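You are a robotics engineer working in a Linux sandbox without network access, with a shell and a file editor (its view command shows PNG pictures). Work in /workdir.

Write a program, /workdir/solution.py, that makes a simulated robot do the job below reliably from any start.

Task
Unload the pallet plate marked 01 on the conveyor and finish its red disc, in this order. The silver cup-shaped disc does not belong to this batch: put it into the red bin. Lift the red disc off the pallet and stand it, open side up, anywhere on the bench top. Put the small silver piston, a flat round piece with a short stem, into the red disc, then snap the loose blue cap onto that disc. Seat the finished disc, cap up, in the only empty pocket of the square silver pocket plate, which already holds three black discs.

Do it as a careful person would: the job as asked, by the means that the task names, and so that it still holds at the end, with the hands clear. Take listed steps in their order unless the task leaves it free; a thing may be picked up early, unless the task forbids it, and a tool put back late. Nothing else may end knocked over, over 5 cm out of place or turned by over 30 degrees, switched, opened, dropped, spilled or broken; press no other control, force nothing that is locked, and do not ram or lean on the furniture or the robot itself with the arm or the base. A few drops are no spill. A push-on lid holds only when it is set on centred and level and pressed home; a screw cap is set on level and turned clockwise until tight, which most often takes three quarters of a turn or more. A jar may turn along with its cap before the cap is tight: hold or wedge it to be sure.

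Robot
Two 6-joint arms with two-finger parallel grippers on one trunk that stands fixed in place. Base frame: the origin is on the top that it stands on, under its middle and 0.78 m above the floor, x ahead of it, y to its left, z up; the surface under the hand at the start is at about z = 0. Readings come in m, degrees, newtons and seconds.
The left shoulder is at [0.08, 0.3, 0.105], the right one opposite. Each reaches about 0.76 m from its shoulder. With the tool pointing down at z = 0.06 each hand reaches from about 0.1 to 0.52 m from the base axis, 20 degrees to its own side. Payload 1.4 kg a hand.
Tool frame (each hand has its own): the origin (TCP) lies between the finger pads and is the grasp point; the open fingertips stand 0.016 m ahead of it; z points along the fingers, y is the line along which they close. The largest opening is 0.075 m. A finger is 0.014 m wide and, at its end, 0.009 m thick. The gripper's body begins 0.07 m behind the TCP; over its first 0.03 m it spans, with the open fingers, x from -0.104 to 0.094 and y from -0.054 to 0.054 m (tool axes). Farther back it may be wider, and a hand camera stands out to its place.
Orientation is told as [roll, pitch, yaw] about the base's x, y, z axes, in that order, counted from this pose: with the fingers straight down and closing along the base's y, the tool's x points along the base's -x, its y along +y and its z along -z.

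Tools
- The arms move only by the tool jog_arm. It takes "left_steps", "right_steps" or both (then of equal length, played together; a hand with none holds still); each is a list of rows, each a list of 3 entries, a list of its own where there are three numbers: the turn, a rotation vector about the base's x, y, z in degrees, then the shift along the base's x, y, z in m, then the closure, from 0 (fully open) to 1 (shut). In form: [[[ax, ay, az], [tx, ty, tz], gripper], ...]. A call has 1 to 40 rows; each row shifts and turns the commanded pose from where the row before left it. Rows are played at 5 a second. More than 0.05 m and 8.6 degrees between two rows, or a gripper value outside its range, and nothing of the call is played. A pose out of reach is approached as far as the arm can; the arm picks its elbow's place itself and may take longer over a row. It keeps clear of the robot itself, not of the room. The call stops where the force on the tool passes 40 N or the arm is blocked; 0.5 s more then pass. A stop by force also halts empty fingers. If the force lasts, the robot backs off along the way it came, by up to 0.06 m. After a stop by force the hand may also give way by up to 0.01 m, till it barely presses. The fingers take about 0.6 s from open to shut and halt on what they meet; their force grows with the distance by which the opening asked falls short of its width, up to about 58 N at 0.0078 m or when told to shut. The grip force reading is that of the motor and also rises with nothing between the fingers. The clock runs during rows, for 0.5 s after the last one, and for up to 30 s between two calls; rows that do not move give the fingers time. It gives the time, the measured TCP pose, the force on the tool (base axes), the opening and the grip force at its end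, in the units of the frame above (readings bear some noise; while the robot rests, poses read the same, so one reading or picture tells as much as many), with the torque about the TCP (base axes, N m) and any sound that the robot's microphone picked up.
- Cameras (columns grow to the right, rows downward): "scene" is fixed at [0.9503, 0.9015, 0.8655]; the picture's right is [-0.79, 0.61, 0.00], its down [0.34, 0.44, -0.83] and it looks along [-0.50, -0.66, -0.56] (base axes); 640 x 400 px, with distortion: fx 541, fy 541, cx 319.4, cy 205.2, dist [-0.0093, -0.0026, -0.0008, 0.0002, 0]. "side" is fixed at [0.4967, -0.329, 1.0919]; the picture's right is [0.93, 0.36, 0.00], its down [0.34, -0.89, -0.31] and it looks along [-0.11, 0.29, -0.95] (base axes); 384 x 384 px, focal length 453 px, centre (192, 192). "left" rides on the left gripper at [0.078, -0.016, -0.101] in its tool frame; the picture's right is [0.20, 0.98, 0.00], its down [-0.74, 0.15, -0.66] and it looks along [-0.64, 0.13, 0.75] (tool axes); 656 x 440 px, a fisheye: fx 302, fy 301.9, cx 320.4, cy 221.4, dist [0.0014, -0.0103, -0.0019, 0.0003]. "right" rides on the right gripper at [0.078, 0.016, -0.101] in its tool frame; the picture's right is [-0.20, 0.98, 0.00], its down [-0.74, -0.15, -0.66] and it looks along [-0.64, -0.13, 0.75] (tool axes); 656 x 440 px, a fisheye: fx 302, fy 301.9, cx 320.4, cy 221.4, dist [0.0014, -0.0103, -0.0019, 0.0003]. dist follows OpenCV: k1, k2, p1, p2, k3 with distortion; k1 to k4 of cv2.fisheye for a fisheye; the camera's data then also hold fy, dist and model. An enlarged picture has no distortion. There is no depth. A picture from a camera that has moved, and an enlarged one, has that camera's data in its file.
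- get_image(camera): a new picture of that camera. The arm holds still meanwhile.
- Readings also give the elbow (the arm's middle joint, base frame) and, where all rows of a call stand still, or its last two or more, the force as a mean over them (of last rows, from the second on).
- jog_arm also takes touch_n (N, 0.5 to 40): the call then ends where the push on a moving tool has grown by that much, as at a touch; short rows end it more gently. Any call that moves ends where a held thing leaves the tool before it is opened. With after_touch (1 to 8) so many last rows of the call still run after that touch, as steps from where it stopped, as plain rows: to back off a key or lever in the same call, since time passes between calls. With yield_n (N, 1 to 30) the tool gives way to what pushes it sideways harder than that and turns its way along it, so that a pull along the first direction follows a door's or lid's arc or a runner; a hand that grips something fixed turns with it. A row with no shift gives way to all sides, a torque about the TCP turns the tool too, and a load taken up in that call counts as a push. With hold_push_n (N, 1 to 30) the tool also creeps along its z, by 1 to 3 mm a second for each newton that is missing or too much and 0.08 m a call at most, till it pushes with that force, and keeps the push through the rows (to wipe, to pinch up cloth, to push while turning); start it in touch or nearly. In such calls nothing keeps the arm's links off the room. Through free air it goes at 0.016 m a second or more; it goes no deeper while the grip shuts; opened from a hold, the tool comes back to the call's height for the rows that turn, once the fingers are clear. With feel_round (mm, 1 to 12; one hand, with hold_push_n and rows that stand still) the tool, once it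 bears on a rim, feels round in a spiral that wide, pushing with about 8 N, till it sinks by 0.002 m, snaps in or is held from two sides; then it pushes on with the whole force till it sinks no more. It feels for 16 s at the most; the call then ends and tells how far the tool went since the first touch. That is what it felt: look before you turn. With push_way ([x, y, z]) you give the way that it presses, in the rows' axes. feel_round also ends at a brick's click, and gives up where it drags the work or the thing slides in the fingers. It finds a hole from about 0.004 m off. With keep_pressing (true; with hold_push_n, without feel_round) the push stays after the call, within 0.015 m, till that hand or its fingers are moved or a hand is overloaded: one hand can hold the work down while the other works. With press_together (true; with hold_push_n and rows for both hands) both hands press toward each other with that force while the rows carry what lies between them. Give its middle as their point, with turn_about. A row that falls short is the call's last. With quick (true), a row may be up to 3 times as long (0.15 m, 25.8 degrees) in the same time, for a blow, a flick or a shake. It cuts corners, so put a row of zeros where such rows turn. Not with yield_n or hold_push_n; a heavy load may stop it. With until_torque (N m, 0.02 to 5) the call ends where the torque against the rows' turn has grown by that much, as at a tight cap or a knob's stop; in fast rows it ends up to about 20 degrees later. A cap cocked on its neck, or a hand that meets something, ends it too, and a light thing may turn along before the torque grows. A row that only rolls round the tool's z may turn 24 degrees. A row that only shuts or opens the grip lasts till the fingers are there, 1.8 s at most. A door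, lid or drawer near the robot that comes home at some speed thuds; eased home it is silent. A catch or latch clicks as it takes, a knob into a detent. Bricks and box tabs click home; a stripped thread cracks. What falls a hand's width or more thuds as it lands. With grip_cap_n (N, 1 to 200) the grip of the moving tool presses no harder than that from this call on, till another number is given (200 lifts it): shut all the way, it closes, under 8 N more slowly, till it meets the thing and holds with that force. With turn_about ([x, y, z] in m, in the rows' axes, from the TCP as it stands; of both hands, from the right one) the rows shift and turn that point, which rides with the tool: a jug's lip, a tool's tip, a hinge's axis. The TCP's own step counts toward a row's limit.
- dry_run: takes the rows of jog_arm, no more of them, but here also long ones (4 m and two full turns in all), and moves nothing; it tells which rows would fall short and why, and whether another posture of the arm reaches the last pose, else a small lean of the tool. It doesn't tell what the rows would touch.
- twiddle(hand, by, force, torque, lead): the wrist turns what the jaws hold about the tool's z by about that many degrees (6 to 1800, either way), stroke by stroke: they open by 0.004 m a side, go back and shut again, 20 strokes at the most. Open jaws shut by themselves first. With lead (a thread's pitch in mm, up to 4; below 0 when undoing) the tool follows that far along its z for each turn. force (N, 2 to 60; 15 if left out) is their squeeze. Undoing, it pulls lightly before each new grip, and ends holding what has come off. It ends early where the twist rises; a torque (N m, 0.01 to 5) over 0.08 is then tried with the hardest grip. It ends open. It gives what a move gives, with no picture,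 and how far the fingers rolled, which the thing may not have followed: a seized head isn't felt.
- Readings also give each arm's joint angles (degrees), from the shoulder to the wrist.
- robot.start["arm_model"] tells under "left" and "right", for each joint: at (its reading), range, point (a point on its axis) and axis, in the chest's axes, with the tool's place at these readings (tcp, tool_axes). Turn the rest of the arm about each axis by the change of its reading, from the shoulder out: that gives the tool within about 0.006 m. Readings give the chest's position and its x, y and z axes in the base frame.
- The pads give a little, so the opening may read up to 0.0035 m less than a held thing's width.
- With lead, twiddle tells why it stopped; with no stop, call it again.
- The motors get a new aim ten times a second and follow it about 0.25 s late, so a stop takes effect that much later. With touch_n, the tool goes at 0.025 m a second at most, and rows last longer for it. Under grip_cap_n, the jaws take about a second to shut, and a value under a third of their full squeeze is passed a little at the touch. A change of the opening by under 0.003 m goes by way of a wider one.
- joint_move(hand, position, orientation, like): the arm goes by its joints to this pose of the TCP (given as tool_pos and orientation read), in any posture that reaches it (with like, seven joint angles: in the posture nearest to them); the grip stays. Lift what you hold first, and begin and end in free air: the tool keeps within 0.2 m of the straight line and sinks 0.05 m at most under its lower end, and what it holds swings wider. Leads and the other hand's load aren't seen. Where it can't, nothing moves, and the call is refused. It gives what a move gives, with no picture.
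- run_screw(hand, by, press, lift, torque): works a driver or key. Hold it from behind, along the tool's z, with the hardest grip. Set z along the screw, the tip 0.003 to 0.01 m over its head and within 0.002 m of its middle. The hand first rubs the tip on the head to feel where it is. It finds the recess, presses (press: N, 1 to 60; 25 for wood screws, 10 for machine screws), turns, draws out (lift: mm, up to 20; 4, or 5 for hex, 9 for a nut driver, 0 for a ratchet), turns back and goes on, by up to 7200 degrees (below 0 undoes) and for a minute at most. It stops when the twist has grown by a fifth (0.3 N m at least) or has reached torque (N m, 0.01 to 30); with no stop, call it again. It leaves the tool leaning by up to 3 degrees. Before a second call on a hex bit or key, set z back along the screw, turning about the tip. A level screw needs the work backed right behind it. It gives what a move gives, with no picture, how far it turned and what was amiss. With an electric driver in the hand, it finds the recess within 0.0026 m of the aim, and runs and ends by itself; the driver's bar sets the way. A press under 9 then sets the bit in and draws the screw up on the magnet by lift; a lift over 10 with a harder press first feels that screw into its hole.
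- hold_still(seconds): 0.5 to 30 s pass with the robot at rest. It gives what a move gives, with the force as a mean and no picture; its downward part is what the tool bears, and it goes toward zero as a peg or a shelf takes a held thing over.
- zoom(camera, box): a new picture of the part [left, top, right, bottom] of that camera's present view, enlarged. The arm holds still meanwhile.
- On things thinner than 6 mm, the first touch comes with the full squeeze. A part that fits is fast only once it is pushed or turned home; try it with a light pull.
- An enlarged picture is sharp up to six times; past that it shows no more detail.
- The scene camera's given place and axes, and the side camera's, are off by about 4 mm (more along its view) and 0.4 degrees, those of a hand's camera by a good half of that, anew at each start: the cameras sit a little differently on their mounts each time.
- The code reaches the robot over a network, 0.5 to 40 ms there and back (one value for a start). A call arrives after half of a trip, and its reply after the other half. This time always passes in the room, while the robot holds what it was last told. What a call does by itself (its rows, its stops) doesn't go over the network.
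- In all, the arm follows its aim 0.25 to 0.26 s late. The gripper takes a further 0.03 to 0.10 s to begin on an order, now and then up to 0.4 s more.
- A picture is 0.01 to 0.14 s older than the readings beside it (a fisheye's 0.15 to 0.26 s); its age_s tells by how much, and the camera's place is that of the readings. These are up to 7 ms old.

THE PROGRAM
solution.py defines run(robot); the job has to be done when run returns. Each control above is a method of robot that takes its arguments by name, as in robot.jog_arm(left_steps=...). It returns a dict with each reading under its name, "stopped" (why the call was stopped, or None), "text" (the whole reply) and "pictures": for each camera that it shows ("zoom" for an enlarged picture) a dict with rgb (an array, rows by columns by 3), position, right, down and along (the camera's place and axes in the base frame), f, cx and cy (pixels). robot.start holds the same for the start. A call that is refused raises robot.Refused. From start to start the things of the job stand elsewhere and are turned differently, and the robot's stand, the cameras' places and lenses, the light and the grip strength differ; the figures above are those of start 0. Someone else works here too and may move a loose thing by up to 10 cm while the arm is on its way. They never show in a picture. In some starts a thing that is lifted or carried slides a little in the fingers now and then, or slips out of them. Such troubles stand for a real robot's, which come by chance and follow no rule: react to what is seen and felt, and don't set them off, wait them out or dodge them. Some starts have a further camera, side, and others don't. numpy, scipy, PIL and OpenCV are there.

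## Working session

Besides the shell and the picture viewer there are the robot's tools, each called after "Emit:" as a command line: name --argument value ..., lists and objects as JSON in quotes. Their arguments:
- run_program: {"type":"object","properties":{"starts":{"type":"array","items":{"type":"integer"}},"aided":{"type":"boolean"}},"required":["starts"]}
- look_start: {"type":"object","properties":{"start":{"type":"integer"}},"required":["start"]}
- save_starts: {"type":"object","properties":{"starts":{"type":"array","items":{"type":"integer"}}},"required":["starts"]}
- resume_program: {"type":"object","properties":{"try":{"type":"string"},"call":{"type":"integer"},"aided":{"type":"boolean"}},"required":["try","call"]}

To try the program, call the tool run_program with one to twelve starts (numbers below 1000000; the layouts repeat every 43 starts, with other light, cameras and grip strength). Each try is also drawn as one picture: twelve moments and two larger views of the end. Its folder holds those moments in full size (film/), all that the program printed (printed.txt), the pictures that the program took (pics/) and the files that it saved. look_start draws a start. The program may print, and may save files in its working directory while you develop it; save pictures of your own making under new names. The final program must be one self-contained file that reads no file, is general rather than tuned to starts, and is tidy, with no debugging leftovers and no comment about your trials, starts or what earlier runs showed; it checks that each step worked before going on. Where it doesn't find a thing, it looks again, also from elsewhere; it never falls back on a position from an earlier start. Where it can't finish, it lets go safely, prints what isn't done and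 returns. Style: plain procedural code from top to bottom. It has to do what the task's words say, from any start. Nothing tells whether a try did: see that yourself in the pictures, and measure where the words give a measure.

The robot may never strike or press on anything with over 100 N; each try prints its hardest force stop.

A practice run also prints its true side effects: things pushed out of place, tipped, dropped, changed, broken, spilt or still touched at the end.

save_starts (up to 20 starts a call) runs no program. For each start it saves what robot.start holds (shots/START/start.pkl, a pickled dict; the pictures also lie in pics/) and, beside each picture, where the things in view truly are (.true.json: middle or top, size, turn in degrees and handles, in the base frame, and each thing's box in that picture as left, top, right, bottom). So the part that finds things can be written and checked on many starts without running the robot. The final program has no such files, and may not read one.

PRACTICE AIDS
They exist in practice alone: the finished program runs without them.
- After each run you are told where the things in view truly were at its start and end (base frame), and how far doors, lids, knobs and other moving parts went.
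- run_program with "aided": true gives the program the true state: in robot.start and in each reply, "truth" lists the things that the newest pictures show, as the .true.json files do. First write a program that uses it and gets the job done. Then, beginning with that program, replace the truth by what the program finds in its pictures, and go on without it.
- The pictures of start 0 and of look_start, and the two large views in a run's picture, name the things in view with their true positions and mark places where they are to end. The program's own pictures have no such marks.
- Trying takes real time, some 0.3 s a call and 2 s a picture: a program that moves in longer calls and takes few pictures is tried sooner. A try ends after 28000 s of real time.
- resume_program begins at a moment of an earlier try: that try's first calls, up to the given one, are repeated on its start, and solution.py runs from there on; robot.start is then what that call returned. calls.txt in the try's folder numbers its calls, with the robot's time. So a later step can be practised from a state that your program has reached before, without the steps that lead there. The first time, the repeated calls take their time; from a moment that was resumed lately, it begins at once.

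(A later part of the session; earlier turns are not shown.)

Emit:
run_program --starts '[16,19,21,22,23,24,25,26,29,30,33,34]' --aided true

```text
start 16: the program ran to its end; ended at 495 s after 264 calls; force stops 0; side effects: none; picture: runs/034_start16/film.png
truly, at the start (base frame, m): disc middle [0.564, -0.065, 0.161], turned 0.0 degrees; rejects bin middle [0.371, -0.28, 0.025], turned 89.0 degrees; disc middle [0.564, 0.061, 0.161], turned 0.0 degrees; work bench top [0.225, 0.35, 0.0], turned 0.0 degrees; piston middle [0.33, 0.368, 0.008], turned -139.0 degrees; silver plate second pocket top [0.347, 0.171, 0.008], turned 0.0 degrees; conveyor stop button middle [0.432, 0.349, 0.06], slid to -0.0 (shut 0.0, open 0.004); emergency stop middle [0.49, 0.349, 0.081], slid to 0.0 (shut 0.0, open 0.008); conveyor start button middle [0.432, 0.388, 0.06], slid to -0.0 (shut 0.0, open 0.004); belt speed dial middle [0.441, 0.435, 0.064], turned to 0.0 degrees (shut -45.0, open 45.0); cap middle [0.413, 0.171, 0.031], turned 0.0 degrees; disc middle [0.413, 0.171, 0.019], turned 0.0 degrees; pocket plate middle [0.38, 0.138, 0.008], turned 0.0 degrees; destination switch middle [0.443, 0.503, 0.064], turned to -45.0 degrees (shut -45.0, open 45.0); disc middle [0.413, 0.105, 0.019], turned 0.0 degrees; disc middle [0.347, 0.105, 0.019], turned 0.0 degrees
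truly, at the end (base frame, m): disc middle [0.363, -0.28, 0.016], turned -15.0 degrees; rejects bin middle [0.371, -0.28, 0.025], turned 89.0 degrees; disc middle [0.346, 0.172, 0.021], turned 87.0 degrees; work bench top [0.225, 0.35, 0.0], turned 0.0 degrees; silver plate second pocket top [0.347, 0.171, 0.008], turned 0.0 degrees; disc tray middle [0.265, 0.5, 0.008], turned 0.0 degrees; belt speed dial middle [0.441, 0.435, 0.064], turned to 0.0 degrees (shut -45.0, open 45.0); conveyor start button middle [0.432, 0.388, 0.06], slid to -0.0 (shut 0.0, open 0.004); conveyor stop button middle [0.432, 0.349, 0.06], slid to -0.0 (shut 0.0, open 0.004); destination switch middle [0.443, 0.503, 0.064], turned to -45.0 degrees (shut -45.0, open 45.0); emergency stop middle [0.49, 0.349, 0.081], slid to 0.0 (shut 0.0, open 0.008); pallet gate middle [0.471, 0.6, 0.135], slid to 0.0 (shut 0.0, open 0.024); main switch middle [0.496, 0.503, 0.064], turned to 90.0 degrees (shut 0.0, open 90.0); cap middle [0.346, 0.172, 0.033], turned 63.0 degrees; measure button middle [0.336, 0.71, 0.027], slid to -0.0 (shut 0.0, open 0.004); cap middle [0.413, 0.171, 0.031], turned 0.0 degrees
truly, parts that move: conveyor stop button slides from 0 (shut) to 4 (open) mm: -0 at the start, -0 to -0 on the way, -0 at the end; emergency stop slides from 0 (shut) to 8 (open) mm: 0 at the start, 0 to 0 on the way, 0 at the end; conveyor start button slides from 0 (shut) to 4 (open) mm: -0 at the start, -0 to -0 on the way, -0 at the end; belt speed dial turns from -45 (shut) to 45 (open) degrees: 0 at the start, 0 to 0 on the way, 0 at the end; destination switch turns from -45 (shut) to 45 (open) degrees: -45 at the start, -45 to -45 on the way, -45 at the end; pallet gate slides from 0 (shut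) to 24 (open) mm: 0 at the start, 0 to 0 on the way, 0 at the end; main switch turns from 0 (shut) to 90 (open) degrees: 90 at the start, 90 to 90 on the way, 90 at the end; measure button slides from 0 (shut) to 4 (open) mm: -0 at the start, -0 to -0 on the way, -0 at the end

start 19: the program ran to its end; ended at 499 s after 273 calls; force stops 0; side effects: none; picture: runs/034_start19/film.png
truly, at the start (base frame, m): disc middle [0.564, -0.065, 0.161], turned 0.0 degrees; rejects bin middle [0.37, -0.338, 0.025], turned 55.0 degrees; disc middle [0.564, 0.061, 0.161], turned 0.0 degrees; work bench top [0.225, 0.35, 0.0], turned 0.0 degrees; piston middle [0.223, 0.121, 0.008], turned 115.0 degrees; silver plate second pocket top [0.347, -0.006, 0.008], turned 0.0 degrees; conveyor stop button middle [0.432, 0.349, 0.06], slid to -0.0 (shut 0.0, open 0.004); emergency stop middle [0.49, 0.349, 0.081], slid to 0.0 (shut 0.0, open 0.008); conveyor start button middle [0.432, 0.388, 0.06], slid to -0.0 (shut 0.0, open 0.004); belt speed dial middle [0.441, 0.435, 0.064], turned to 0.0 degrees (shut -45.0, open 45.0); cap middle [0.25, -0.199, 0.004], turned 0.0 degrees; destination switch middle [0.443, 0.503, 0.064], turned to -45.0 degrees (shut -45.0, open 45.0); main switch middle [0.496, 0.503, 0.064], turned to 90.0 degrees (shut 0.0, open 90.0); parts scale middle [0.588, -0.4, 0.009], turned 0.0 degrees; disc middle [0.413, -0.072, 0.019], turned 0.0 degrees; disc middle [0.347, -0.072, 0.019], turned 0.0 degrees
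truly, at the end (base frame, m): disc middle [0.359, -0.345, 0.016], turned 20.0 degrees; rejects bin middle [0.37, -0.338, 0.025], turned 55.0 degrees; disc middle [0.346, -0.006, 0.021], turned 0.0 degrees; work bench top [0.225, 0.35, 0.0], turned 0.0 degrees; piston middle [0.346, -0.006, 0.021], turned 91.0 degrees; silver plate second pocket top [0.347, -0.006, 0.008], turned 0.0 degrees; disc tray middle [0.265, 0.5, 0.008], turned 0.0 degrees; belt speed dial middle [0.441, 0.435, 0.064], turned to 0.0 degrees (shut -45.0, open 45.0); conveyor start button middle [0.432, 0.388, 0.06], slid to -0.0 (shut 0.0, open 0.004); destination switch middle [0.443, 0.503, 0.064], turned to -45.0 degrees (shut -45.0, open 45.0); conveyor stop button middle [0.432, 0.349, 0.06], slid to -0.0 (shut 0.0, open 0.004); pallet gate middle [0.471, 0.6, 0.135], slid to 0.0 (shut 0.0, open 0.024); emergency stop middle [0.49, 0.349, 0.081], slid to 0.0 (shut 0.0, open 0.008); main switch middle [0.496, 0.503, 0.064], turned to 90.0 degrees (shut 0.0, open 90.0); parts scale middle [0.588, -0.4, 0.009], turned 0.0 degrees; disc middle [0.347, -0.072, 0.019], turned 0.0 degrees
truly, parts that move: conveyor stop button slides from 0 (shut) to 4 (open) mm: -0 at the start, -0 to -0 on the way, -0 at the end; emergency stop slides from 0 (shut) to 8 (open) mm: 0 at the start, 0 to 0 on the way, 0 at the end; conveyor start button slides from 0 (shut) to 4 (open) mm: -0 at the start, -0 to -0 on the way, -0 at the end; belt speed dial turns from -45 (shut) to 45 (open) degrees: 0 at the start, 0 to 0 on the way, 0 at the end; destination switch turns from -45 (shut) to 45 (open) degrees: -45 at the start, -45 to -45 on the way, -45 at the end; main switch turns from 0 (shut) to 90 (open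) degrees: 90 at the start, 90 to 90 on the way, 90 at the end; pallet gate slides from 0 (shut) to 24 (open) mm: 0 at the start, 0 to 0 on the way, 0 at the end; measure button slides from 0 (shut) to 4 (open) mm: -0 at the start, -0 to -0 on the way, -0 at the end

start 21: the program did not end by itself; ended at 196 s after 149 calls; force stops 0; side effects: disc pallet is still touched; picture: runs/034_start21/film.png
truly, at the start (base frame, m): disc middle [0.564, -0.165, 0.161], turned 0.0 degrees; rejects bin middle [0.418, -0.306, 0.025], turned 29.0 degrees; disc middle [0.564, -0.039, 0.161], turned 0.0 degrees; work bench top [0.225, 0.25, 0.0], turned 0.0 degrees; piston middle [0.175, 0.226, 0.008], turned -51.0 degrees; silver plate second pocket top [0.347, 0.049, 0.008], turned 0.0 degrees; conveyor start button middle [0.432, 0.288, 0.06], slid to -0.0 (shut 0.0, open 0.004); belt speed dial middle [0.441, 0.335, 0.064], turned to 0.0 degrees (shut -45.0, open 45.0); conveyor stop button middle [0.432, 0.249, 0.06], slid to -0.0 (shut 0.0, open 0.004); emergency stop middle [0.49, 0.249, 0.081], slid to 0.0 (shut 0.0, open 0.008); destination switch middle [0.443, 0.403, 0.064], turned to -45.0 degrees (shut -45.0, open 45.0); main switch middle [0.496, 0.403, 0.064], turned to 90.0 degrees (shut 0.0, open 90.0); disc tray middle [0.265, 0.4, 0.008], turned 0.0 degrees; pallet gate middle [0.471, 0.5, 0.135], slid to 0.0 (shut 0.0, open 0.024); cap middle [0.25, -0.144, 0.004], turned 0.0 degrees; cap middle [0.413, 0.049, 0.031], turned 0.0 degrees
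truly, at the end (base frame, m): disc middle [0.411, -0.304, 0.016], turned -29.0 degrees; rejects bin middle [0.418, -0.306, 0.025], turned 29.0 degrees; disc middle [0.169, 0.115, 0.171], turned 21.0 degrees; work bench top [0.225, 0.25, 0.0], turned 0.0 degrees; piston middle [0.169, 0.115, 0.171], turned -43.0 degrees; silver plate second pocket top [0.347, 0.049, 0.008], turned 0.0 degrees; disc middle [0.347, -0.017, 0.019], turned 0.0 degrees; cap middle [0.413, 0.049, 0.031], turned 0.0 degrees; pocket plate middle [0.38, 0.016, 0.008], turned 0.0 degrees; disc middle [0.413, 0.049, 0.019], turned 0.0 degrees; conveyor stop button middle [0.432, 0.249, 0.06], slid to -0.0 (shut 0.0, open 0.004); disc middle [0.413, -0.017, 0.019], turned 0.0 degrees; cap middle [0.25, -0.144, 0.004], turned 0.0 degrees; conveyor start button middle [0.432, 0.288, 0.06], slid to -0.0 (shut 0.0, open 0.004); disc tray middle [0.265, 0.4, 0.008], turned 0.0 degrees; emergency stop middle [0.49, 0.249, 0.081], slid to 0.0 (shut 0.0, open 0.008)
truly, parts that move: conveyor start button slides from 0 (shut) to 4 (open) mm: -0 at the start, -0 to -0 on the way, -0 at the end; belt speed dial turns from -45 (shut) to 45 (open) degrees: 0 at the start, 0 to 0 on the way, 0 at the end; conveyor stop button slides from 0 (shut) to 4 (open) mm: -0 at the start, -0 to -0 on the way, -0 at the end; emergency stop slides from 0 (shut) to 8 (open) mm: 0 at the start, 0 to 0 on the way, 0 at the end; destination switch turns from -45 (shut) to 45 (open) degrees: -45 at the start, -45 to -45 on the way, -45 at the end; main switch turns from 0 (shut) to 90 (open) degrees: 90 at the start, 90 to 90 on the way, 90 at the end; pallet gate slides from 0 (shut) to 24 (open) mm: 0 at the start, 0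 to 0 on the way, 0 at the end; measure button slides from 0 (shut) to 4 (open) mm: -0 at the start, -0 to -0 on the way, -0 at the end

start 22: the program ran to its end; ended at 339 s after 206 calls; force stops 0; side effects: none; picture: runs/034_start22/film.png
truly, at the start (base frame, m): disc middle [0.564, -0.065, 0.161], turned 0.0 degrees; rejects bin middle [0.365, -0.276, 0.025], turned 64.0 degrees; disc middle [0.564, 0.061, 0.161], turned 0.0 degrees; work bench top [0.225, 0.35, 0.0], turned 0.0 degrees; piston middle [0.204, 0.166, 0.008], turned -62.0 degrees; silver plate second pocket top [0.385, 0.073, 0.008], turned 0.0 degrees; conveyor stop button middle [0.432, 0.349, 0.06], slid to -0.0 (shut 0.0, open 0.004); emergency stop middle [0.49, 0.349, 0.081], slid to 0.0 (shut 0.0, open 0.008); conveyor start button middle [0.432, 0.388, 0.06], slid to -0.0 (shut 0.0, open 0.004); belt speed dial middle [0.441, 0.435, 0.064], turned to 0.0 degrees (shut -45.0, open 45.0); destination switch middle [0.443, 0.503, 0.064], turned to -45.0 degrees (shut -45.0, open 45.0); main switch middle [0.496, 0.503, 0.064], turned to 90.0 degrees (shut 0.0, open 90.0); cap middle [0.288, -0.12, 0.004], turned 0.0 degrees; parts scale middle [0.588, -0.4, 0.009], turned 0.0 degrees; cap middle [0.451, 0.073, 0.031], turned 0.0 degrees; disc middle [0.451, 0.073, 0.019], turned 0.0 degrees
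truly, at the end (base frame, m): disc middle [0.36, -0.274, 0.016], turned -14.0 degrees; rejects bin middle [0.365, -0.276, 0.025], turned 64.0 degrees; disc middle [0.384, 0.073, 0.021], turned 38.0 degrees; work bench top [0.225, 0.35, 0.0], turned 0.0 degrees; piston middle [0.384, 0.073, 0.021], turned -54.0 degrees; silver plate second pocket top [0.385, 0.073, 0.008], turned 0.0 degrees; disc tray middle [0.265, 0.5, 0.008], turned 0.0 degrees; belt speed dial middle [0.441, 0.435, 0.064], turned to 0.0 degrees (shut -45.0, open 45.0); conveyor start button middle [0.432, 0.388, 0.06], slid to -0.0 (shut 0.0, open 0.004); destination switch middle [0.443, 0.503, 0.064], turned to -45.0 degrees (shut -45.0, open 45.0); conveyor stop button middle [0.432, 0.349, 0.06], slid to -0.0 (shut 0.0, open 0.004); pallet gate middle [0.471, 0.6, 0.135], slid to 0.0 (shut 0.0, open 0.024); emergency stop middle [0.49, 0.349, 0.081], slid to 0.0 (shut 0.0, open 0.008); main switch middle [0.496, 0.503, 0.064], turned to 90.0 degrees (shut 0.0, open 90.0); measure button middle [0.336, 0.71, 0.027], slid to -0.0 (shut 0.0, open 0.004); parts scale middle [0.588, -0.4, 0.009], turned 0.0 degrees
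truly, parts that move: conveyor stop button slides from 0 (shut) to 4 (open) mm: -0 at the start, -0 to -0 on the way, -0 at the end; emergency stop slides from 0 (shut) to 8 (open) mm: 0 at the start, 0 to 0 on the way, 0 at the end; conveyor start button slides from 0 (shut) to 4 (open) mm: -0 at the start, -0 to -0 on the way, -0 at the end; belt speed dial turns from -45 (shut) to 45 (open) degrees: 0 at the start, 0 to 0 on the way, 0 at the end; destination switch turns from -45 (shut) to 45 (open) degrees: -45 at the start, -45 to -45 on the way, -45 at the end; main switch turns from 0 (shut) to 90 (open) degrees: 90 at the start, 90 to 90 on the way, 90 at the end; pallet gate slides from 0 (shut) to 24 (open) mm: 0 at the start, 0 to 0 on the way, 0 at the end; measure button slides from 0 (shut) to 4 (open) mm: -0 at the start, -0 to -0 on the way, -0 at the end

start 23: the program ran to its end; ended at 278 s after 200 calls; force stops 0; side effects: none; picture: runs/034_start23/film.png
truly, at the start (base frame, m): disc middle [0.564, -0.015, 0.161], turned 0.0 degrees; rejects bin middle [0.334, -0.395, 0.025], turned -111.0 degrees; disc middle [0.564, 0.111, 0.161], turned 0.0 degrees; work bench top [0.225, 0.4, 0.0], turned 0.0 degrees; piston middle [0.377, 0.104, 0.008], turned -96.0 degrees; silver plate second pocket top [0.347, 0.026, 0.008], turned 0.0 degrees; conveyor stop button middle [0.432, 0.399, 0.06], slid to -0.0 (shut 0.0, open 0.004); emergency stop middle [0.49, 0.399, 0.081], slid to 0.0 (shut 0.0, open 0.008); conveyor start button middle [0.432, 0.438, 0.06], slid to -0.0 (shut 0.0, open 0.004); belt speed dial middle [0.441, 0.485, 0.064], turned to 0.0 degrees (shut -45.0, open 45.0); parts scale middle [0.588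, -0.35, 0.009], turned 0.0 degrees; cap middle [0.25, -0.167, 0.004], turned 0.0 degrees; destination switch middle [0.443, 0.553, 0.064], turned to -45.0 degrees (shut -45.0, open 45.0); disc middle [0.413, -0.04, 0.019], turned 0.0 degrees; main switch middle [0.496, 0.553, 0.064], turned to 90.0 degrees (shut 0.0, open 90.0); disc middle [0.347, -0.04, 0.019], turned 0.0 degrees
truly, at the end (base frame, m): disc middle [0.321, -0.397, 0.016], turned -39.0 degrees; rejects bin middle [0.334, -0.395, 0.025], turned -111.0 degrees; disc middle [0.347, 0.026, 0.021], turned -26.0 degrees; work bench top [0.225, 0.4, 0.0], turned 0.0 degrees; piston middle [0.348, 0.026, 0.021], turned -116.0 degrees; silver plate second pocket top [0.347, 0.026, 0.008], turned 0.0 degrees; disc tray middle [0.265, 0.55, 0.008], turned 0.0 degrees; conveyor start button middle [0.432, 0.438, 0.06], slid to -0.0 (shut 0.0, open 0.004); conveyor stop button middle [0.432, 0.399, 0.06], slid to -0.0 (shut 0.0, open 0.004); belt speed dial middle [0.441, 0.485, 0.064], turned to 0.0 degrees (shut -45.0, open 45.0); destination switch middle [0.443, 0.553, 0.064], turned to -45.0 degrees (shut -45.0, open 45.0); emergency stop middle [0.49, 0.399, 0.081], slid to 0.0 (shut 0.0, open 0.008); main switch middle [0.496, 0.553, 0.064], turned to 90.0 degrees (shut 0.0, open 90.0); pallet gate middle [0.471, 0.65, 0.135], slid to 0.0 (shut 0.0, open 0.024); measure button middle [0.336, 0.76, 0.027], slid to -0.0 (shut 0.0, open 0.004); parts scale middle [0.588, -0.35, 0.009], turned 0.0 degrees
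truly, parts that move: conveyor stop button slides from 0 (shut) to 4 (open) mm: -0 at the start, -0 to -0 on the way, -0 at the end; emergency stop slides from 0 (shut) to 8 (open) mm: 0 at the start, 0 to 0 on the way, 0 at the end; conveyor start button slides from 0 (shut) to 4 (open) mm: -0 at the start, -0 to -0 on the way, -0 at the end; belt speed dial turns from -45 (shut) to 45 (open) degrees: 0 at the start, 0 to 0 on the way, 0 at the end; destination switch turns from -45 (shut) to 45 (open) degrees: -45 at the start, -45 to -45 on the way, -45 at the end; main switch turns from 0 (shut) to 90 (open) degrees: 90 at the start, 90 to 90 on the way, 90 at the end; parts scale tare button slides from 0 (shut) to 2 (open) mm: -0 at the start, -0 to -0 on the way, -0 at the end; pallet gate slides from 0 (shut) to 24 (open) mm: 0 at the start, 0 to 0 on the way, 0 at the end

start 24: the program ran to its end; ended at 424 s after 236 calls; force stops 0; side effects: none; picture: runs/034_start24/film.png
truly, at the start (base frame, m): disc middle [0.564, -0.065, 0.161], turned 0.0 degrees; rejects bin middle [0.343, -0.265, 0.025], turned -52.0 degrees; disc middle [0.564, 0.061, 0.161], turned 0.0 degrees; work bench top [0.225, 0.35, 0.0], turned 0.0 degrees; piston middle [0.301, 0.234, 0.008], turned -63.0 degrees; silver plate second pocket top [0.463, 0.073, 0.008], turned 0.0 degrees; conveyor stop button middle [0.432, 0.349, 0.06], slid to -0.0 (shut 0.0, open 0.004); emergency stop middle [0.49, 0.349, 0.081], slid to 0.0 (shut 0.0, open 0.008); conveyor start button middle [0.432, 0.388, 0.06], slid to -0.0 (shut 0.0, open 0.004); belt speed dial middle [0.441, 0.435, 0.064], turned to 0.0 degrees (shut -45.0, open 45.0); destination switch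 middle [0.443, 0.503, 0.064], turned to -45.0 degrees (shut -45.0, open 45.0); cap middle [0.366, -0.12, 0.004], turned 0.0 degrees; main switch middle [0.496, 0.503, 0.064], turned to 90.0 degrees (shut 0.0, open 90.0); parts scale middle [0.588, -0.4, 0.009], turned 0.0 degrees; disc tray middle [0.265, 0.5, 0.008], turned 0.0 degrees; cap middle [0.529, 0.073, 0.031], turned 0.0 degrees
truly, at the end (base frame, m): disc middle [0.33, -0.261, 0.016], turned -35.0 degrees; rejects bin middle [0.343, -0.265, 0.025], turned -52.0 degrees; disc middle [0.462, 0.074, 0.021], turned 43.0 degrees; work bench top [0.225, 0.35, 0.0], turned 0.0 degrees; piston middle [0.463, 0.074, 0.021], turned -77.0 degrees; silver plate second pocket top [0.463, 0.073, 0.008], turned 0.0 degrees; disc tray middle [0.265, 0.5, 0.008], turned 0.0 degrees; belt speed dial middle [0.441, 0.435, 0.064], turned to 0.0 degrees (shut -45.0, open 45.0); conveyor start button middle [0.432, 0.388, 0.06], slid to -0.0 (shut 0.0, open 0.004); destination switch middle [0.443, 0.503, 0.064], turned to -45.0 degrees (shut -45.0, open 45.0); conveyor stop button middle [0.432, 0.349, 0.06], slid to -0.0 (shut 0.0, open 0.004); pallet gate middle [0.471, 0.6, 0.135], slid to 0.0 (shut 0.0, open 0.024); emergency stop middle [0.49, 0.349, 0.081], slid to 0.0 (shut 0.0, open 0.008); main switch middle [0.496, 0.503, 0.064], turned to 90.0 degrees (shut 0.0, open 90.0); measure button middle [0.336, 0.71, 0.027], slid to -0.0 (shut 0.0, open 0.004); parts scale middle [0.588, -0.4, 0.009], turned 0.0 degrees
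truly, parts that move: conveyor stop button slides from 0 (shut) to 4 (open) mm: -0 at the start, -0 to -0 on the way, -0 at the end; emergency stop slides from 0 (shut) to 8 (open) mm: 0 at the start, 0 to 0 on the way, 0 at the end; conveyor start button slides from 0 (shut) to 4 (open) mm: -0 at the start, -0 to -0 on the way, -0 at the end; belt speed dial turns from -45 (shut) to 45 (open) degrees: 0 at the start, 0 to 0 on the way, 0 at the end; destination switch turns from -45 (shut) to 45 (open) degrees: -45 at the start, -45 to -45 on the way, -45 at the end; main switch turns from 0 (shut) to 90 (open) degrees: 90 at the start, 90 to 90 on the way, 90 at the end; parts scale tare button slides from 0 (shut) to 2 (open) mm: -0 at the start, -0 to -0 on the way, -0 at the end; pallet gate slides from 0 (shut) to 24 (open) mm: 0 at the start, 0 to 0 on the way, 0 at the end

start 25: the program ran to its end; ended at 352 s after 218 calls; force stops 0; side effects: none; picture: runs/034_start25/film.png
truly, at the start (base frame, m): disc middle [0.564, -0.015, 0.161], turned 0.0 degrees; rejects bin middle [0.318, -0.359, 0.025], turned 178.0 degrees; disc middle [0.564, 0.111, 0.161], turned 0.0 degrees; work bench top [0.225, 0.4, 0.0], turned 0.0 degrees; piston middle [0.357, 0.055, 0.008], turned -21.0 degrees; silver plate second pocket top [0.347, -0.021, 0.008], turned 0.0 degrees; conveyor stop button middle [0.432, 0.399, 0.06], slid to -0.0 (shut 0.0, open 0.004); conveyor start button middle [0.432, 0.438, 0.06], slid to -0.0 (shut 0.0, open 0.004); belt speed dial middle [0.441, 0.485, 0.064], turned to 0.0 degrees (shut -45.0, open 45.0); cap middle [0.25, -0.214, 0.004], turned 0.0 degrees; parts scale middle [0.588, -0.35, 0.009],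 turned 0.0 degrees; disc middle [0.413, -0.087, 0.019], turned 0.0 degrees; disc middle [0.347, -0.087, 0.019], turned 0.0 degrees; destination switch middle [0.443, 0.553, 0.064], turned to -45.0 degrees (shut -45.0, open 45.0); pocket plate middle [0.38, -0.054, 0.008], turned 0.0 degrees; main switch middle [0.496, 0.553, 0.064], turned to 90.0 degrees (shut 0.0, open 90.0)
truly, at the end (base frame, m): disc middle [0.304, -0.357, 0.016], turned -42.0 degrees; rejects bin middle [0.318, -0.359, 0.025], turned 178.0 degrees; disc middle [0.346, -0.022, 0.021], turned -64.0 degrees; work bench top [0.225, 0.4, 0.0], turned 0.0 degrees; piston middle [0.346, -0.022, 0.021], turned -63.0 degrees; silver plate second pocket top [0.347, -0.021, 0.008], turned 0.0 degrees; disc tray middle [0.265, 0.55, 0.008], turned 0.0 degrees; disc middle [0.347, -0.087, 0.019], turned 0.0 degrees; parts scale middle [0.588, -0.35, 0.009], turned 0.0 degrees; disc middle [0.413, -0.087, 0.019], turned 0.0 degrees
truly, parts that move: conveyor stop button slides from 0 (shut) to 4 (open) mm: -0 at the start, -0 to -0 on the way, -0 at the end; conveyor start button slides from 0 (shut) to 4 (open) mm: -0 at the start, -0 to -0 on the way, -0 at the end; belt speed dial turns from -45 (shut) to 45 (open) degrees: 0 at the start, 0 to 0 on the way, 0 at the end; destination switch turns from -45 (shut) to 45 (open) degrees: -45 at the start, -45 to -45 on the way, -45 at the end; main switch turns from 0 (shut) to 90 (open) degrees: 90 at the start, 90 to 90 on the way, 90 at the end; parts scale tare button slides from 0 (shut) to 2 (open) mm: -0 at the start, -0 to -0 on the way, -0 at the end; emergency stop slides from 0 (shut) to 8 (open) mm: 0 at the start, 0 to 0 on the way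, 0 at the end; pallet gate slides from 0 (shut) to 24 (open) mm: 0 at the start, 0 to 0 on the way, 0 at the end

start 26: the program ran to its end; ended at 387 s after 226 calls; force stops 0; side effects: none; picture: runs/034_start26/film.png
truly, at the start (base frame, m): disc middle [0.564, -0.065, 0.161], turned 0.0 degrees; rejects bin middle [0.465, -0.227, 0.025], turned -169.0 degrees; disc middle [0.564, 0.061, 0.161], turned 0.0 degrees; work bench top [0.225, 0.35, 0.0], turned 0.0 degrees; piston middle [0.278, 0.121, 0.008], turned 153.0 degrees; silver plate second pocket top [0.347, 0.041, 0.008], turned 0.0 degrees; conveyor stop button middle [0.432, 0.349, 0.06], slid to -0.0 (shut 0.0, open 0.004); emergency stop middle [0.49, 0.349, 0.081], slid to 0.0 (shut 0.0, open 0.008); conveyor start button middle [0.432, 0.388, 0.06], slid to -0.0 (shut 0.0, open 0.004); belt speed dial middle [0.441, 0.435, 0.064], turned to 0.0 degrees (shut -45.0, open 45.0); destination switch middle [0.443, 0.503, 0.064], turned to -45.0 degrees (shut -45.0, open 45.0); main switch middle [0.496, 0.503, 0.064], turned to 90.0 degrees (shut 0.0, open 90.0); cap middle [0.25, -0.152, 0.004], turned 0.0 degrees; parts scale middle [0.588, -0.4, 0.009], turned 0.0 degrees; disc tray middle [0.265, 0.5, 0.008], turned 0.0 degrees; cap middle [0.413, 0.041, 0.031], turned 0.0 degrees
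truly, at the end (base frame, m): disc middle [0.451, -0.246, 0.016], turned 33.0 degrees; rejects bin middle [0.465, -0.227, 0.025], turned -169.0 degrees; disc middle [0.346, 0.043, 0.021], turned 19.0 degrees; work bench top [0.225, 0.35, 0.0], turned 0.0 degrees; piston middle [0.346, 0.043, 0.021], turned 140.0 degrees; silver plate second pocket top [0.347, 0.041, 0.008], turned 0.0 degrees; disc tray middle [0.265, 0.5, 0.008], turned 0.0 degrees; conveyor stop button middle [0.432, 0.349, 0.06], slid to -0.0 (shut 0.0, open 0.004); pallet gate middle [0.471, 0.6, 0.135], slid to 0.0 (shut 0.0, open 0.024); emergency stop middle [0.49, 0.349, 0.081], slid to 0.0 (shut 0.0, open 0.008); main switch middle [0.496, 0.503, 0.064], turned to 90.0 degrees (shut 0.0, open 90.0); parts scale middle [0.588, -0.4, 0.009], turned 0.0 degrees; cap middle [0.346, 0.043, 0.033], turned -122.0 degrees
truly, parts that move: conveyor stop button slides from 0 (shut) to 4 (open) mm: -0 at the start, -0 to -0 on the way, -0 at the end; emergency stop slides from 0 (shut) to 8 (open) mm: 0 at the start, 0 to 0 on the way, 0 at the end; conveyor start button slides from 0 (shut) to 4 (open) mm: -0 at the start, -0 to -0 on the way, -0 at the end; belt speed dial turns from -45 (shut) to 45 (open) degrees: 0 at the start, 0 to 0 on the way, 0 at the end; destination switch turns from -45 (shut) to 45 (open) degrees: -45 at the start, -45 to -45 on the way, -45 at the end; main switch turns from 0 (shut) to 90 (open) degrees: 90 at the start, 90 to 90 on the way, 90 at the end; pallet gate slides from 0 (shut) to 24 (open) mm: 0 at the start, 0 to 0 on the way, 0 at the end; measure button slides from 0 (shut) to 4 (open) mm: -0 at the start, -0 to -0 on the way, -0 at the end

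start 29: the program ran to its end; ended at 394 s after 227 calls; force stops 0; side effects: none; picture: runs/034_start29/film.png
truly, at the start (base frame, m): disc middle [0.564, -0.065, 0.161], turned 0.0 degrees; rejects bin middle [0.419, -0.251, 0.025], turned 105.0 degrees; disc middle [0.564, 0.061, 0.161], turned 0.0 degrees; work bench top [0.225, 0.35, 0.0], turned 0.0 degrees; piston middle [0.426, 0.139, 0.008], turned -43.0 degrees; silver plate second pocket top [0.514, 0.073, 0.008], turned 0.0 degrees; conveyor stop button middle [0.432, 0.349, 0.06], slid to -0.0 (shut 0.0, open 0.004); emergency stop middle [0.49, 0.349, 0.081], slid to 0.0 (shut 0.0, open 0.008); conveyor start button middle [0.432, 0.388, 0.06], slid to -0.0 (shut 0.0, open 0.004); belt speed dial middle [0.441, 0.435, 0.064], turned to 0.0 degrees (shut -45.0, open 45.0); cap middle [0.417, -0.12, 0.004], turned 0.0 degrees; destination switch middle [0.443, 0.503, 0.064], turned to -45.0 degrees (shut -45.0, open 45.0); main switch middle [0.496, 0.503, 0.064], turned to 90.0 degrees (shut 0.0, open 90.0); parts scale middle [0.588, -0.4, 0.009], turned 0.0 degrees; disc tray middle [0.265, 0.5, 0.008], turned 0.0 degrees; cap middle [0.58, 0.073, 0.031], turned 0.0 degrees
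truly, at the end (base frame, m): disc middle [0.413, -0.25, 0.016], turned -51.0 degrees; rejects bin middle [0.419, -0.251, 0.025], turned 105.0 degrees; disc middle [0.515, 0.074, 0.021], turned 53.0 degrees; work bench top [0.225, 0.35, 0.0], turned 0.0 degrees; piston middle [0.515, 0.074, 0.021], turned -6.0 degrees; silver plate second pocket top [0.517, 0.073, 0.008], turned -1.0 degrees; disc tray middle [0.265, 0.5, 0.008], turned 0.0 degrees; belt speed dial middle [0.441, 0.435, 0.064], turned to 0.0 degrees (shut -45.0, open 45.0); conveyor start button middle [0.432, 0.388, 0.06], slid to -0.0 (shut 0.0, open 0.004); conveyor stop button middle [0.432, 0.349, 0.06], slid to -0.0 (shut 0.0, open 0.004); emergency stop middle [0.49, 0.349, 0.081], slid to 0.0 (shut 0.0, open 0.008); parts scale middle [0.588, -0.4, 0.009], turned 0.0 degrees; parts scale tare button middle [0.64, -0.462, 0.019], slid to -0.0 (shut 0.0, open 0.002)
truly, parts that move: conveyor stop button slides from 0 (shut) to 4 (open) mm: -0 at the start, -0 to -0 on the way, -0 at the end; emergency stop slides from 0 (shut) to 8 (open) mm: 0 at the start, 0 to 0 on the way, 0 at the end; conveyor start button slides from 0 (shut) to 4 (open) mm: -0 at the start, -0 to -0 on the way, -0 at the end; belt speed dial turns from -45 (shut) to 45 (open) degrees: 0 at the start, 0 to 0 on the way, 0 at the end; destination switch turns from -45 (shut) to 45 (open) degrees: -45 at the start, -45 to -45 on the way, -45 at the end; main switch turns from 0 (shut) to 90 (open) degrees: 90 at the start, 90 to 90 on the way, 90 at the end; parts scale tare button slides from 0 (shut) to 2 (open) mm: -0 at the start, -0 to -0 on the way, -0 at the end; pallet gate slides from 0 (shut) to 24 (open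) mm: 0 at the start, 0 to 0 on the way, 0 at the end

start 30: the program ran to its end; ended at 490 s after 259 calls; force stops 0; side effects: none; picture: runs/034_start30/film.png
truly, at the start (base frame, m): disc middle [0.564, -0.065, 0.161], turned 0.0 degrees; rejects bin middle [0.299, -0.34, 0.025], turned 73.0 degrees; disc middle [0.564, 0.061, 0.161], turned 0.0 degrees; work bench top [0.225, 0.35, 0.0], turned 0.0 degrees; piston middle [0.355, 0.267, 0.008], turned 67.0 degrees; silver plate second pocket top [0.347, 0.022, 0.008], turned 0.0 degrees; conveyor stop button middle [0.432, 0.349, 0.06], slid to -0.0 (shut 0.0, open 0.004); emergency stop middle [0.49, 0.349, 0.081], slid to 0.0 (shut 0.0, open 0.008); conveyor start button middle [0.432, 0.388, 0.06], slid to -0.0 (shut 0.0, open 0.004); belt speed dial middle [0.441, 0.435, 0.064], turned to 0.0 degrees (shut -45.0, open 45.0); destination switch middle [0.443, 0.503, 0.064], turned to -45.0 degrees (shut -45.0, open 45.0); cap middle [0.25, -0.171, 0.004], turned 0.0 degrees; main switch middle [0.496, 0.503, 0.064], turned to 90.0 degrees (shut 0.0, open 90.0); parts scale middle [0.588, -0.4, 0.009], turned 0.0 degrees; disc tray middle [0.265, 0.5, 0.008], turned 0.0 degrees; disc middle [0.413, -0.044, 0.019], turned 0.0 degrees
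truly, at the end (base frame, m): disc middle [0.291, -0.34, 0.016], turned -3.0 degrees; rejects bin middle [0.299, -0.34, 0.025], turned 73.0 degrees; disc middle [0.346, 0.021, 0.021], turned 11.0 degrees; work bench top [0.225, 0.35, 0.0], turned 0.0 degrees; piston middle [0.346, 0.021, 0.021], turned -59.0 degrees; silver plate second pocket top [0.347, 0.022, 0.008], turned 0.0 degrees; disc tray middle [0.265, 0.5, 0.008], turned 0.0 degrees; belt speed dial middle [0.441, 0.435, 0.064], turned to 0.0 degrees (shut -45.0, open 45.0); conveyor start button middle [0.432, 0.388, 0.06], slid to -0.0 (shut 0.0, open 0.004); destination switch middle [0.443, 0.503, 0.064], turned to -45.0 degrees (shut -45.0, open 45.0); conveyor stop button middle [0.432, 0.349, 0.06], slid to -0.0 (shut 0.0, open 0.004); pallet gate middle [0.471, 0.6, 0.135], slid to 0.0 (shut 0.0, open 0.024); emergency stop middle [0.49, 0.349, 0.081], slid to 0.0 (shut 0.0, open 0.008); main switch middle [0.496, 0.503, 0.064], turned to 90.0 degrees (shut 0.0, open 90.0); measure button middle [0.336, 0.71, 0.027], slid to -0.0 (shut 0.0, open 0.004); parts scale middle [0.588, -0.4, 0.009], turned 0.0 degrees
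truly, parts that move: conveyor stop button slides from 0 (shut) to 4 (open) mm: -0 at the start, -0 to -0 on the way, -0 at the end; emergency stop slides from 0 (shut) to 8 (open) mm: 0 at the start, 0 to 0 on the way, 0 at the end; conveyor start button slides from 0 (shut) to 4 (open) mm: -0 at the start, -0 to -0 on the way, -0 at the end; belt speed dial turns from -45 (shut) to 45 (open) degrees: 0 at the start, 0 to 0 on the way, 0 at the end; destination switch turns from -45 (shut) to 45 (open) degrees: -45 at the start, -45 to -45 on the way, -45 at the end; main switch turns from 0 (shut) to 90 (open) degrees: 90 at the start, 90 to 90 on the way, 90 at the end; pallet gate slides from 0 (shut) to 24 (open) mm: 0 at the start, 0 to 0 on the way, 0 at the end; measure button slides from 0 (shut) to 4 (open) mm: -0 at the start, -0 to -0 on the way, -0 at the end

start 33: the program ran to its end; ended at 358 s after 214 calls; force stops 0; side effects: none; picture: runs/034_start33/film.png
truly, at the start (base frame, m): disc middle [0.564, -0.065, 0.161], turned 0.0 degrees; rejects bin middle [0.243, -0.428, 0.025], turned -59.0 degrees; disc middle [0.564, 0.061, 0.161], turned 0.0 degrees; work bench top [0.225, 0.35, 0.0], turned 0.0 degrees; piston middle [0.401, 0.016, 0.008], turned 140.0 degrees; silver plate second pocket top [0.347, -0.096, 0.008], turned 0.0 degrees; conveyor stop button middle [0.432, 0.349, 0.06], slid to -0.0 (shut 0.0, open 0.004); emergency stop middle [0.49, 0.349, 0.081], slid to 0.0 (shut 0.0, open 0.008); conveyor start button middle [0.432, 0.388, 0.06], slid to -0.0 (shut 0.0, open 0.004); belt speed dial middle [0.441, 0.435, 0.064], turned to 0.0 degrees (shut -45.0, open 45.0); disc middle [0.413, -0.162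, 0.019], turned 0.0 degrees; disc middle [0.347, -0.162, 0.019], turned 0.0 degrees; cap middle [0.25, -0.289, 0.004], turned 0.0 degrees; pocket plate middle [0.38, -0.129, 0.008], turned 0.0 degrees; destination switch middle [0.443, 0.503, 0.064], turned to -45.0 degrees (shut -45.0, open 45.0); cap middle [0.413, -0.096, 0.031], turned 0.0 degrees
truly, at the end (base frame, m): disc middle [0.231, -0.413, 0.016], turned -73.0 degrees; rejects bin middle [0.242, -0.428, 0.025], turned -59.0 degrees; disc middle [0.346, -0.096, 0.021], turned -4.0 degrees; work bench top [0.225, 0.35, 0.0], turned 0.0 degrees; piston middle [0.346, -0.097, 0.021], turned 117.0 degrees; silver plate second pocket top [0.347, -0.096, 0.008], turned 0.0 degrees; disc tray middle [0.265, 0.5, 0.008], turned 0.0 degrees; conveyor start button middle [0.432, 0.388, 0.06], slid to -0.0 (shut 0.0, open 0.004); conveyor stop button middle [0.432, 0.349, 0.06], slid to -0.0 (shut 0.0, open 0.004); emergency stop middle [0.49, 0.349, 0.081], slid to 0.0 (shut 0.0, open 0.008); disc middle [0.347, -0.162, 0.019], turned 0.0 degrees; disc middle [0.413, -0.162, 0.019], turned 0.0 degrees; pocket plate middle [0.38, -0.129, 0.008], turned 0.0 degrees; cap middle [0.346, -0.096, 0.033], turned -26.0 degrees; parts scale middle [0.588, -0.4, 0.009], turned 0.0 degrees; cap middle [0.413, -0.096, 0.031], turned 0.0 degrees
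truly, parts that move: conveyor stop button slides from 0 (shut) to 4 (open) mm: -0 at the start, -0 to -0 on the way, -0 at the end; emergency stop slides from 0 (shut) to 8 (open) mm: 0 at the start, 0 to 0 on the way, 0 at the end; conveyor start button slides from 0 (shut) to 4 (open) mm: -0 at the start, -0 to -0 on the way, -0 at the end; belt speed dial turns from -45 (shut) to 45 (open) degrees: 0 at the start, 0 to 0 on the way, 0 at the end; destination switch turns from -45 (shut) to 45 (open) degrees: -45 at the start, -45 to -45 on the way, -45 at the end; main switch turns from 0 (shut) to 90 (open) degrees: 90 at the start, 90 to 90 on the way, 90 at the end; pallet gate slides from 0 (shut) to 24 (open) mm: 0 at the start, 0 to 0 on the way, 0 at the end; measure button slides from 0 (shut) to 4 (open) mm: -0 at the start, -0 to -0 on the way, -0 at the end

start 34: the program ran to its end; ended at 439 s after 262 calls; force stops 0; side effects: none; picture: runs/034_start34/film.png
truly, at the start (base frame, m): disc middle [0.564, -0.065, 0.161], turned 0.0 degrees; rejects bin middle [0.259, -0.41, 0.025], turned -169.0 degrees; disc middle [0.564, 0.061, 0.161], turned 0.0 degrees; work bench top [0.225, 0.35, 0.0], turned 0.0 degrees; piston middle [0.309, 0.063, 0.008], turned 170.0 degrees; silver plate second pocket top [0.347, -0.11, 0.008], turned 0.0 degrees; conveyor stop button middle [0.432, 0.349, 0.06], slid to -0.0 (shut 0.0, open 0.004); emergency stop middle [0.49, 0.349, 0.081], slid to 0.0 (shut 0.0, open 0.008); conveyor start button middle [0.432, 0.388, 0.06], slid to -0.0 (shut 0.0, open 0.004); belt speed dial middle [0.441, 0.435, 0.064], turned to 0.0 degrees (shut -45.0, open 45.0); disc middle [0.413, -0.176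, 0.019], turned 0.0 degrees; disc middle [0.347, -0.176, 0.019], turned 0.0 degrees; cap middle [0.25, -0.303, 0.004], turned 0.0 degrees; pocket plate middle [0.38, -0.143, 0.008], turned 0.0 degrees; cap middle [0.413, -0.11, 0.031], turned 0.0 degrees; destination switch middle [0.443, 0.503, 0.064], turned to -45.0 degrees (shut -45.0, open 45.0)
truly, at the end (base frame, m): disc middle [0.266, -0.404, 0.016], turned -104.0 degrees; rejects bin middle [0.261, -0.413, 0.025], turned -169.0 degrees; disc middle [0.346, -0.111, 0.021], turned -8.0 degrees; work bench top [0.225, 0.35, 0.0], turned 0.0 degrees; piston middle [0.345, -0.111, 0.021], turned 142.0 degrees; silver plate second pocket top [0.347, -0.11, 0.008], turned 0.0 degrees; disc tray middle [0.265, 0.5, 0.008], turned 0.0 degrees; belt speed dial middle [0.441, 0.435, 0.064], turned to 0.0 degrees (shut -45.0, open 45.0); conveyor start button middle [0.432, 0.388, 0.06], slid to -0.0 (shut 0.0, open 0.004); destination switch middle [0.443, 0.503, 0.064], turned to -45.0 degrees (shut -45.0, open 45.0); conveyor stop button middle [0.432, 0.349, 0.06], slid to -0.0 (shut 0.0, open 0.004); emergency stop middle [0.49, 0.349, 0.081], slid to 0.0 (shut 0.0, open 0.008); main switch middle [0.496, 0.503, 0.064], turned to 90.0 degrees (shut 0.0, open 90.0); disc middle [0.347, -0.176, 0.019], turned 0.0 degrees; disc middle [0.413, -0.176, 0.019], turned 0.0 degrees; pocket plate middle [0.38, -0.143, 0.008], turned 0.0 degrees
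truly, parts that move: conveyor stop button slides from 0 (shut) to 4 (open) mm: -0 at the start, -0 to -0 on the way, -0 at the end; emergency stop slides from 0 (shut) to 8 (open) mm: 0 at the start, 0 to 0 on the way, 0 at the end; conveyor start button slides from 0 (shut) to 4 (open) mm: -0 at the start, -0 to -0 on the way, -0 at the end; belt speed dial turns from -45 (shut) to 45 (open) degrees: 0 at the start, 0 to 0 on the way, 0 at the end; destination switch turns from -45 (shut) to 45 (open) degrees: -45 at the start, -45 to -45 on the way, -45 at the end; main switch turns from 0 (shut) to 90 (open) degrees: 90 at the start, 90 to 90 on the way, 90 at the end; pallet gate slides from 0 (shut) to 24 (open) mm: 0 at the start, 0 to 0 on the way, 0 at the end; measure button slides from 0 (shut) to 4 (open) mm: -0 at the start, -0 to -0 on the way, -0 at the end
```

```bash
cd /workdir; python dev/sum.py 034; ls runs/034_start21; tail -15 runs/034_start21/printed.txt; awk '$1>=66' runs/034_start21/out.txt | grep -v -- '->' | cut -c1-200 | tail -60
```

```text
034_start16 11:DISCARD 42:STAND down 63:INSERT 89:thud 90:LOST-piston 90:INSERT down tip8 179:SNAP cap5.5F pressT 226:SEAT pk[2.0,-1.2,-0.3] | 264 calls 2753s
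034_start19 13:DISCARD 45:STAND down 67:INSERT tip9 113:SNAP cap4.3F centre pressT 174:SEAT 195:LOST-finished 195:SEAT 224:LOST-finished 224:SEAT pk[1.1,4.2,1.5] | 273 calls 2741s
034_start21 12:DISCARD 43:STAND down 67:INSERT tip9 129:reach 132:reach 141:reach 146:INSERT
034_start22 10:DISCARD 43:STAND down 65:INSERT tip8 115:SNAP cap4.9F pressT 164:SEAT pk[1.4,-1.2,2.1] | 206 calls 2444s
034_start23 13:DISCARD 38:risk0.9 45:STAND 59:thud 60:LOST-red 60:STAND 69:INSERT tip8 117:SNAP cap5.4F pressT 163:SEAT pk[1.1,-0.5,2.9] | 200 calls 2369s
034_start24 11:DISCARD 42:STAND down 66:INSERT tip7 115:SNAP down cap5.2F pressT 198:SEAT pk[0.3,-0.0,2.6] | 236 calls 2593s
034_start25 14:DISCARD 38:risk0.8 45:STAND down 68:INSERT 78:BUMP-piston 80:INSERT tip9 127:SNAP cap4.0F pressT 178:SEAT pk[1.4,0.7,2.2] | 218 calls 2476s
034_start26 12:DISCARD 44:STAND down 67:INSERT tip9 112:SNAP down 146:SNAP cap5.1F pressT 187:SEAT pk[1.4,2.2,3.6] | 226 calls 2548s
034_start29 12:DISCARD 44:STAND down 68:INSERT 93:LOST-piston 93:INSERT tip9 149:SNAP cap6.5T 183:SEAT pk[0.7,-1.9,11.2] | 227 calls 2576s
034_start30 15:DISCARD 46:STAND down 68:INSERT 84:BUMP-piston 86:INSERT 93:risk0.8 98:risk0.9 down tip8 173:SNAP cap5.5F pressT 220:SEAT pk[0.6,0.1,1.2] | 259 calls 2744s
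034_start33 17:DISCARD 48:STAND down 73:INSERT tip9 121:SNAP 123:risk0.8 cap3.7F centre pressT 176:SEAT pk[0.7,0.2,3.0] | 214 calls 2522s
034_start34 15:DISCARD 54:STAND down 76:INSERT tip10 130:SNAP 132:risk1.2 down 170:SNAP cap2.7F pressT 221:SEAT pk[0.7,-0.5,4.8] | 262 calls 2690s
calls.txt
film
film.png
out.txt
pics
printed.txt
solution.py
66    fit r red disc 1.0 [243.8, 11.2, 4.2] ax [0.6, -0.5] d [3.8, 7.2, 4.2] err [8, 2, 4] 0
67 ===== insert_piston
70 plan left 5 [45, 0] 0.33 0.201 
72 confirm left piston [209.0, 230.0, 0.4] [(0.74, [171.0, 224.0, 0.0])]
73    fit l piston 0.92 [171.1, 224.0, 0.7] ax [0.4, 4.5] d [-0.4, -0.5, 0.7] err [-4, -2, 1] 0
75 plan left 15 [-45, 0] 0.25 0.178 
78    fit l piston 0.875 [172.6, 226.4, -0.3] ax [0.8, -1.3] d [0.3, 1.5, -0.4] err [-2, 0, 0] 0
82       # stopped in row 16 (left hand): the force on the tool changed by as much as was asked; the commanded pose now lies on the row's line, as far along as the tool got
82 touch at -0.149
86 gripped piston 0.006 [3.7, -0.0, 24.6]
89 plan left 15 [0] 0.071 0.071 
91 confirm left red disc [241.5, 6.5, 0.5] [(0.97, [235.0, 5.0, -1.0])]
92    fit l red disc 0.962 [234.4, 7.1, 1.4] ax [0.1, 0.3] d [-1.1, 2.2, 2.3] err [-2, -2, 1] 0
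94    fit l held piston 0.983 [236.7, 6.8, 49.9] ax [-9.9, 16.0] d [0.2, -0.3, 0.7] err [0, -4, 8] 20
94    fit l red disc 0.992 [234.8, 6.3, 1.2] ax [-0.2, 0.3] d [-0.3, -0.7, 1.0] err [-1, -3, 1] 0
94 line up [1.6, 0.1, 49.2] lean 18.92
107 levelled [-7.6, 12.1, -4.2] 0.0
108 tip_piston_in sunk 8.629
108    TRUE [('disc', [0.411, -0.304, 0.016], 0), ('disc', [0.228, 0.02, 0.013], 0), ('piston', [0.228, 0.021, 0.025], 2)]
110 opened 0.004
113 plan left 15 [0] 0.065 0.065 
115 confirm left red disc [225.4, 20.2, 0.2] [(-0.1, [234.0, -29.0, 0.0])]
116    fit l red disc 0.28 [226.3, -9.0, 15.3] ax [-2.8, -3.3] d [-7.2, 19.7, 15.3] err [17, -28, -49] 2
118    fit l red disc 0.159 [203.8, 15.4, 26.8] ax [7.8, -3.9] d [-21.5, -4.8, 26.6] err [-5, -4, -37] 2
121 confirm left red disc None []
122 confirm right red disc None []
124 confirm left red disc None []
125 confirm right red disc None []
127 confirm left red disc None []
128 confirm right red disc None []
129       # right hand out of reach, approached as far as the arm can: row 3 (row 3: joint 4 at its end (1 is at the shoulder); short by 0.007 m and 4.0 degrees)
130 confirm left red disc None []
131 confirm right red disc None []
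132       # right hand out of reach, approached as far as the arm can: row 2 (row 2: joint 4 at its end (1 is at the shoulder); short by 0.012 m and 3.0 degrees)
133 confirm left red disc None []
134 confirm right red disc None []
136 confirm left red disc None []
137 confirm right red disc None []
139 confirm left red disc None []
140 confirm right red disc None []
141       # right hand out of reach, approached as far as the arm can: row 7 (row 7: joint 4 at its end (1 is at the shoulder); short by 0.009 m and 3.0 degrees)
142 confirm left red disc None []
143 confirm right red disc None []
145 confirm left red disc None []
146 confirm right red disc None []
146 ===== insert_piston
148 confirm left red disc None []
```

```bash
cd /workdir; tail -3 runs/034_start21/calls.txt | cut -c1-300; free -m; nproc; cat /sys/fs/cgroup/memory.max /sys/fs/cgroup/memory.peak /sys/fs/cgroup/memory.events 2>/dev/null; df -h /workdir /tmp | cat; du -sh runs; ps aux --sort=-%cpu | head -5 | cut -c1-200; grep real runs/034_*/out.txt | head -3; ls -la --time-style=full-iso runs/034_start21 runs/034_start22
```

```text
147 196.0 s jog_arm
148 196.0 s get_image
149 196.2 s get_image
               total        used        free      shared  buff/cache   available
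Mem:            3987         379        3485          13         366        3607
Swap:              0           0           0
2
Filesystem      Size  Used Avail Use% Mounted on
/dev/vda        252G  4.4G   77G   6% /
/dev/vda        252G  4.4G   77G   6% /
2.8G	runs
USER       PID %CPU %MEM    VSZ   RSS TTY      STAT START   TIME COMMAND
root         1  0.6  0.3  68424 13656 ?        S<Ll 06:58   2:47 /process_api --firecracker-init --addr 0.0.0.0:2024 --max-ws-buffer-size 32768 --block-local-connections --log-vsock-port 5002 --contro
root      7460  0.6  0.0      0     0 ?        I    13:39   0:04 [kdamond.0]
root        48  0.5  0.0      0     0 ?        S    06:58   2:06 [kswapd0]
runs/034_start16/out.txt:264 real 2753.065 cpu 167.674
runs/034_start19/out.txt:273 real 2741.143 cpu 171.494
runs/034_start22/out.txt:206 real 2443.875 cpu 144.217
runs/034_start21:
total 1588
drwxr-xr-x  4 agent agent    4096 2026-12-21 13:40:34.686058124 +0000 .
drwxr-xr-x 95 agent agent    4096 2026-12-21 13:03:21.366732701 +0000 ..
-rw-r--r--  1 agent agent    2788 1970-01-01 00:00:00.000000000 +0000 calls.txt
drwxr-xr-x  2 agent agent    4096 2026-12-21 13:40:34.626058122 +0000 film
-rw-r--r--  1 agent agent 1512579 1970-01-01 00:00:00.000000000 +0000 film.png
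-rw-r--r--  1 agent agent    8038 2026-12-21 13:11:46.053998548 +0000 out.txt
drwxr-xr-x  2 agent agent    4096 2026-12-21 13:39:48.534056534 +0000 pics
-rw-r--r--  1 agent agent       0 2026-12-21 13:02:38.607324087 +0000 printed.txt
-rw-r--r--  1 agent agent   81146 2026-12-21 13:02:37.298539060 +0000 solution.py

runs/034_start22:
total 4748
drwxr-xr-x  4 agent agent    4096 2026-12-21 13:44:30.958066267 +0000 .
drwxr-xr-x 95 agent agent    4096 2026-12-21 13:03:21.366732701 +0000 ..
-rw-r--r--  1 agent agent    3874 1970-01-01 00:00:00.000000000 +0000 calls.txt
drwxr-xr-x  2 agent agent    4096 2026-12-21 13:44:30.918066266 +0000 film
-rw-r--r--  1 agent agent 1646467 1970-01-01 00:00:00.000000000 +0000 film.png
-rw-r--r--  1 agent agent 3094533 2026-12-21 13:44:06.122065411 +0000 log.pkl
-rw-r--r--  1 agent agent   12552 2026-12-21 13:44:06.102065411 +0000 out.txt
drwxr-xr-x  2 agent agent    4096 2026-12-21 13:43:56.110065066 +0000 pics
-rw-r--r--  1 agent agent       0 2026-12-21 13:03:21.359392141 +0000 printed.txt
-rw-r--r--  1 agent agent   81146 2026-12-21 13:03:20.004840849 +0000 solution.py
```

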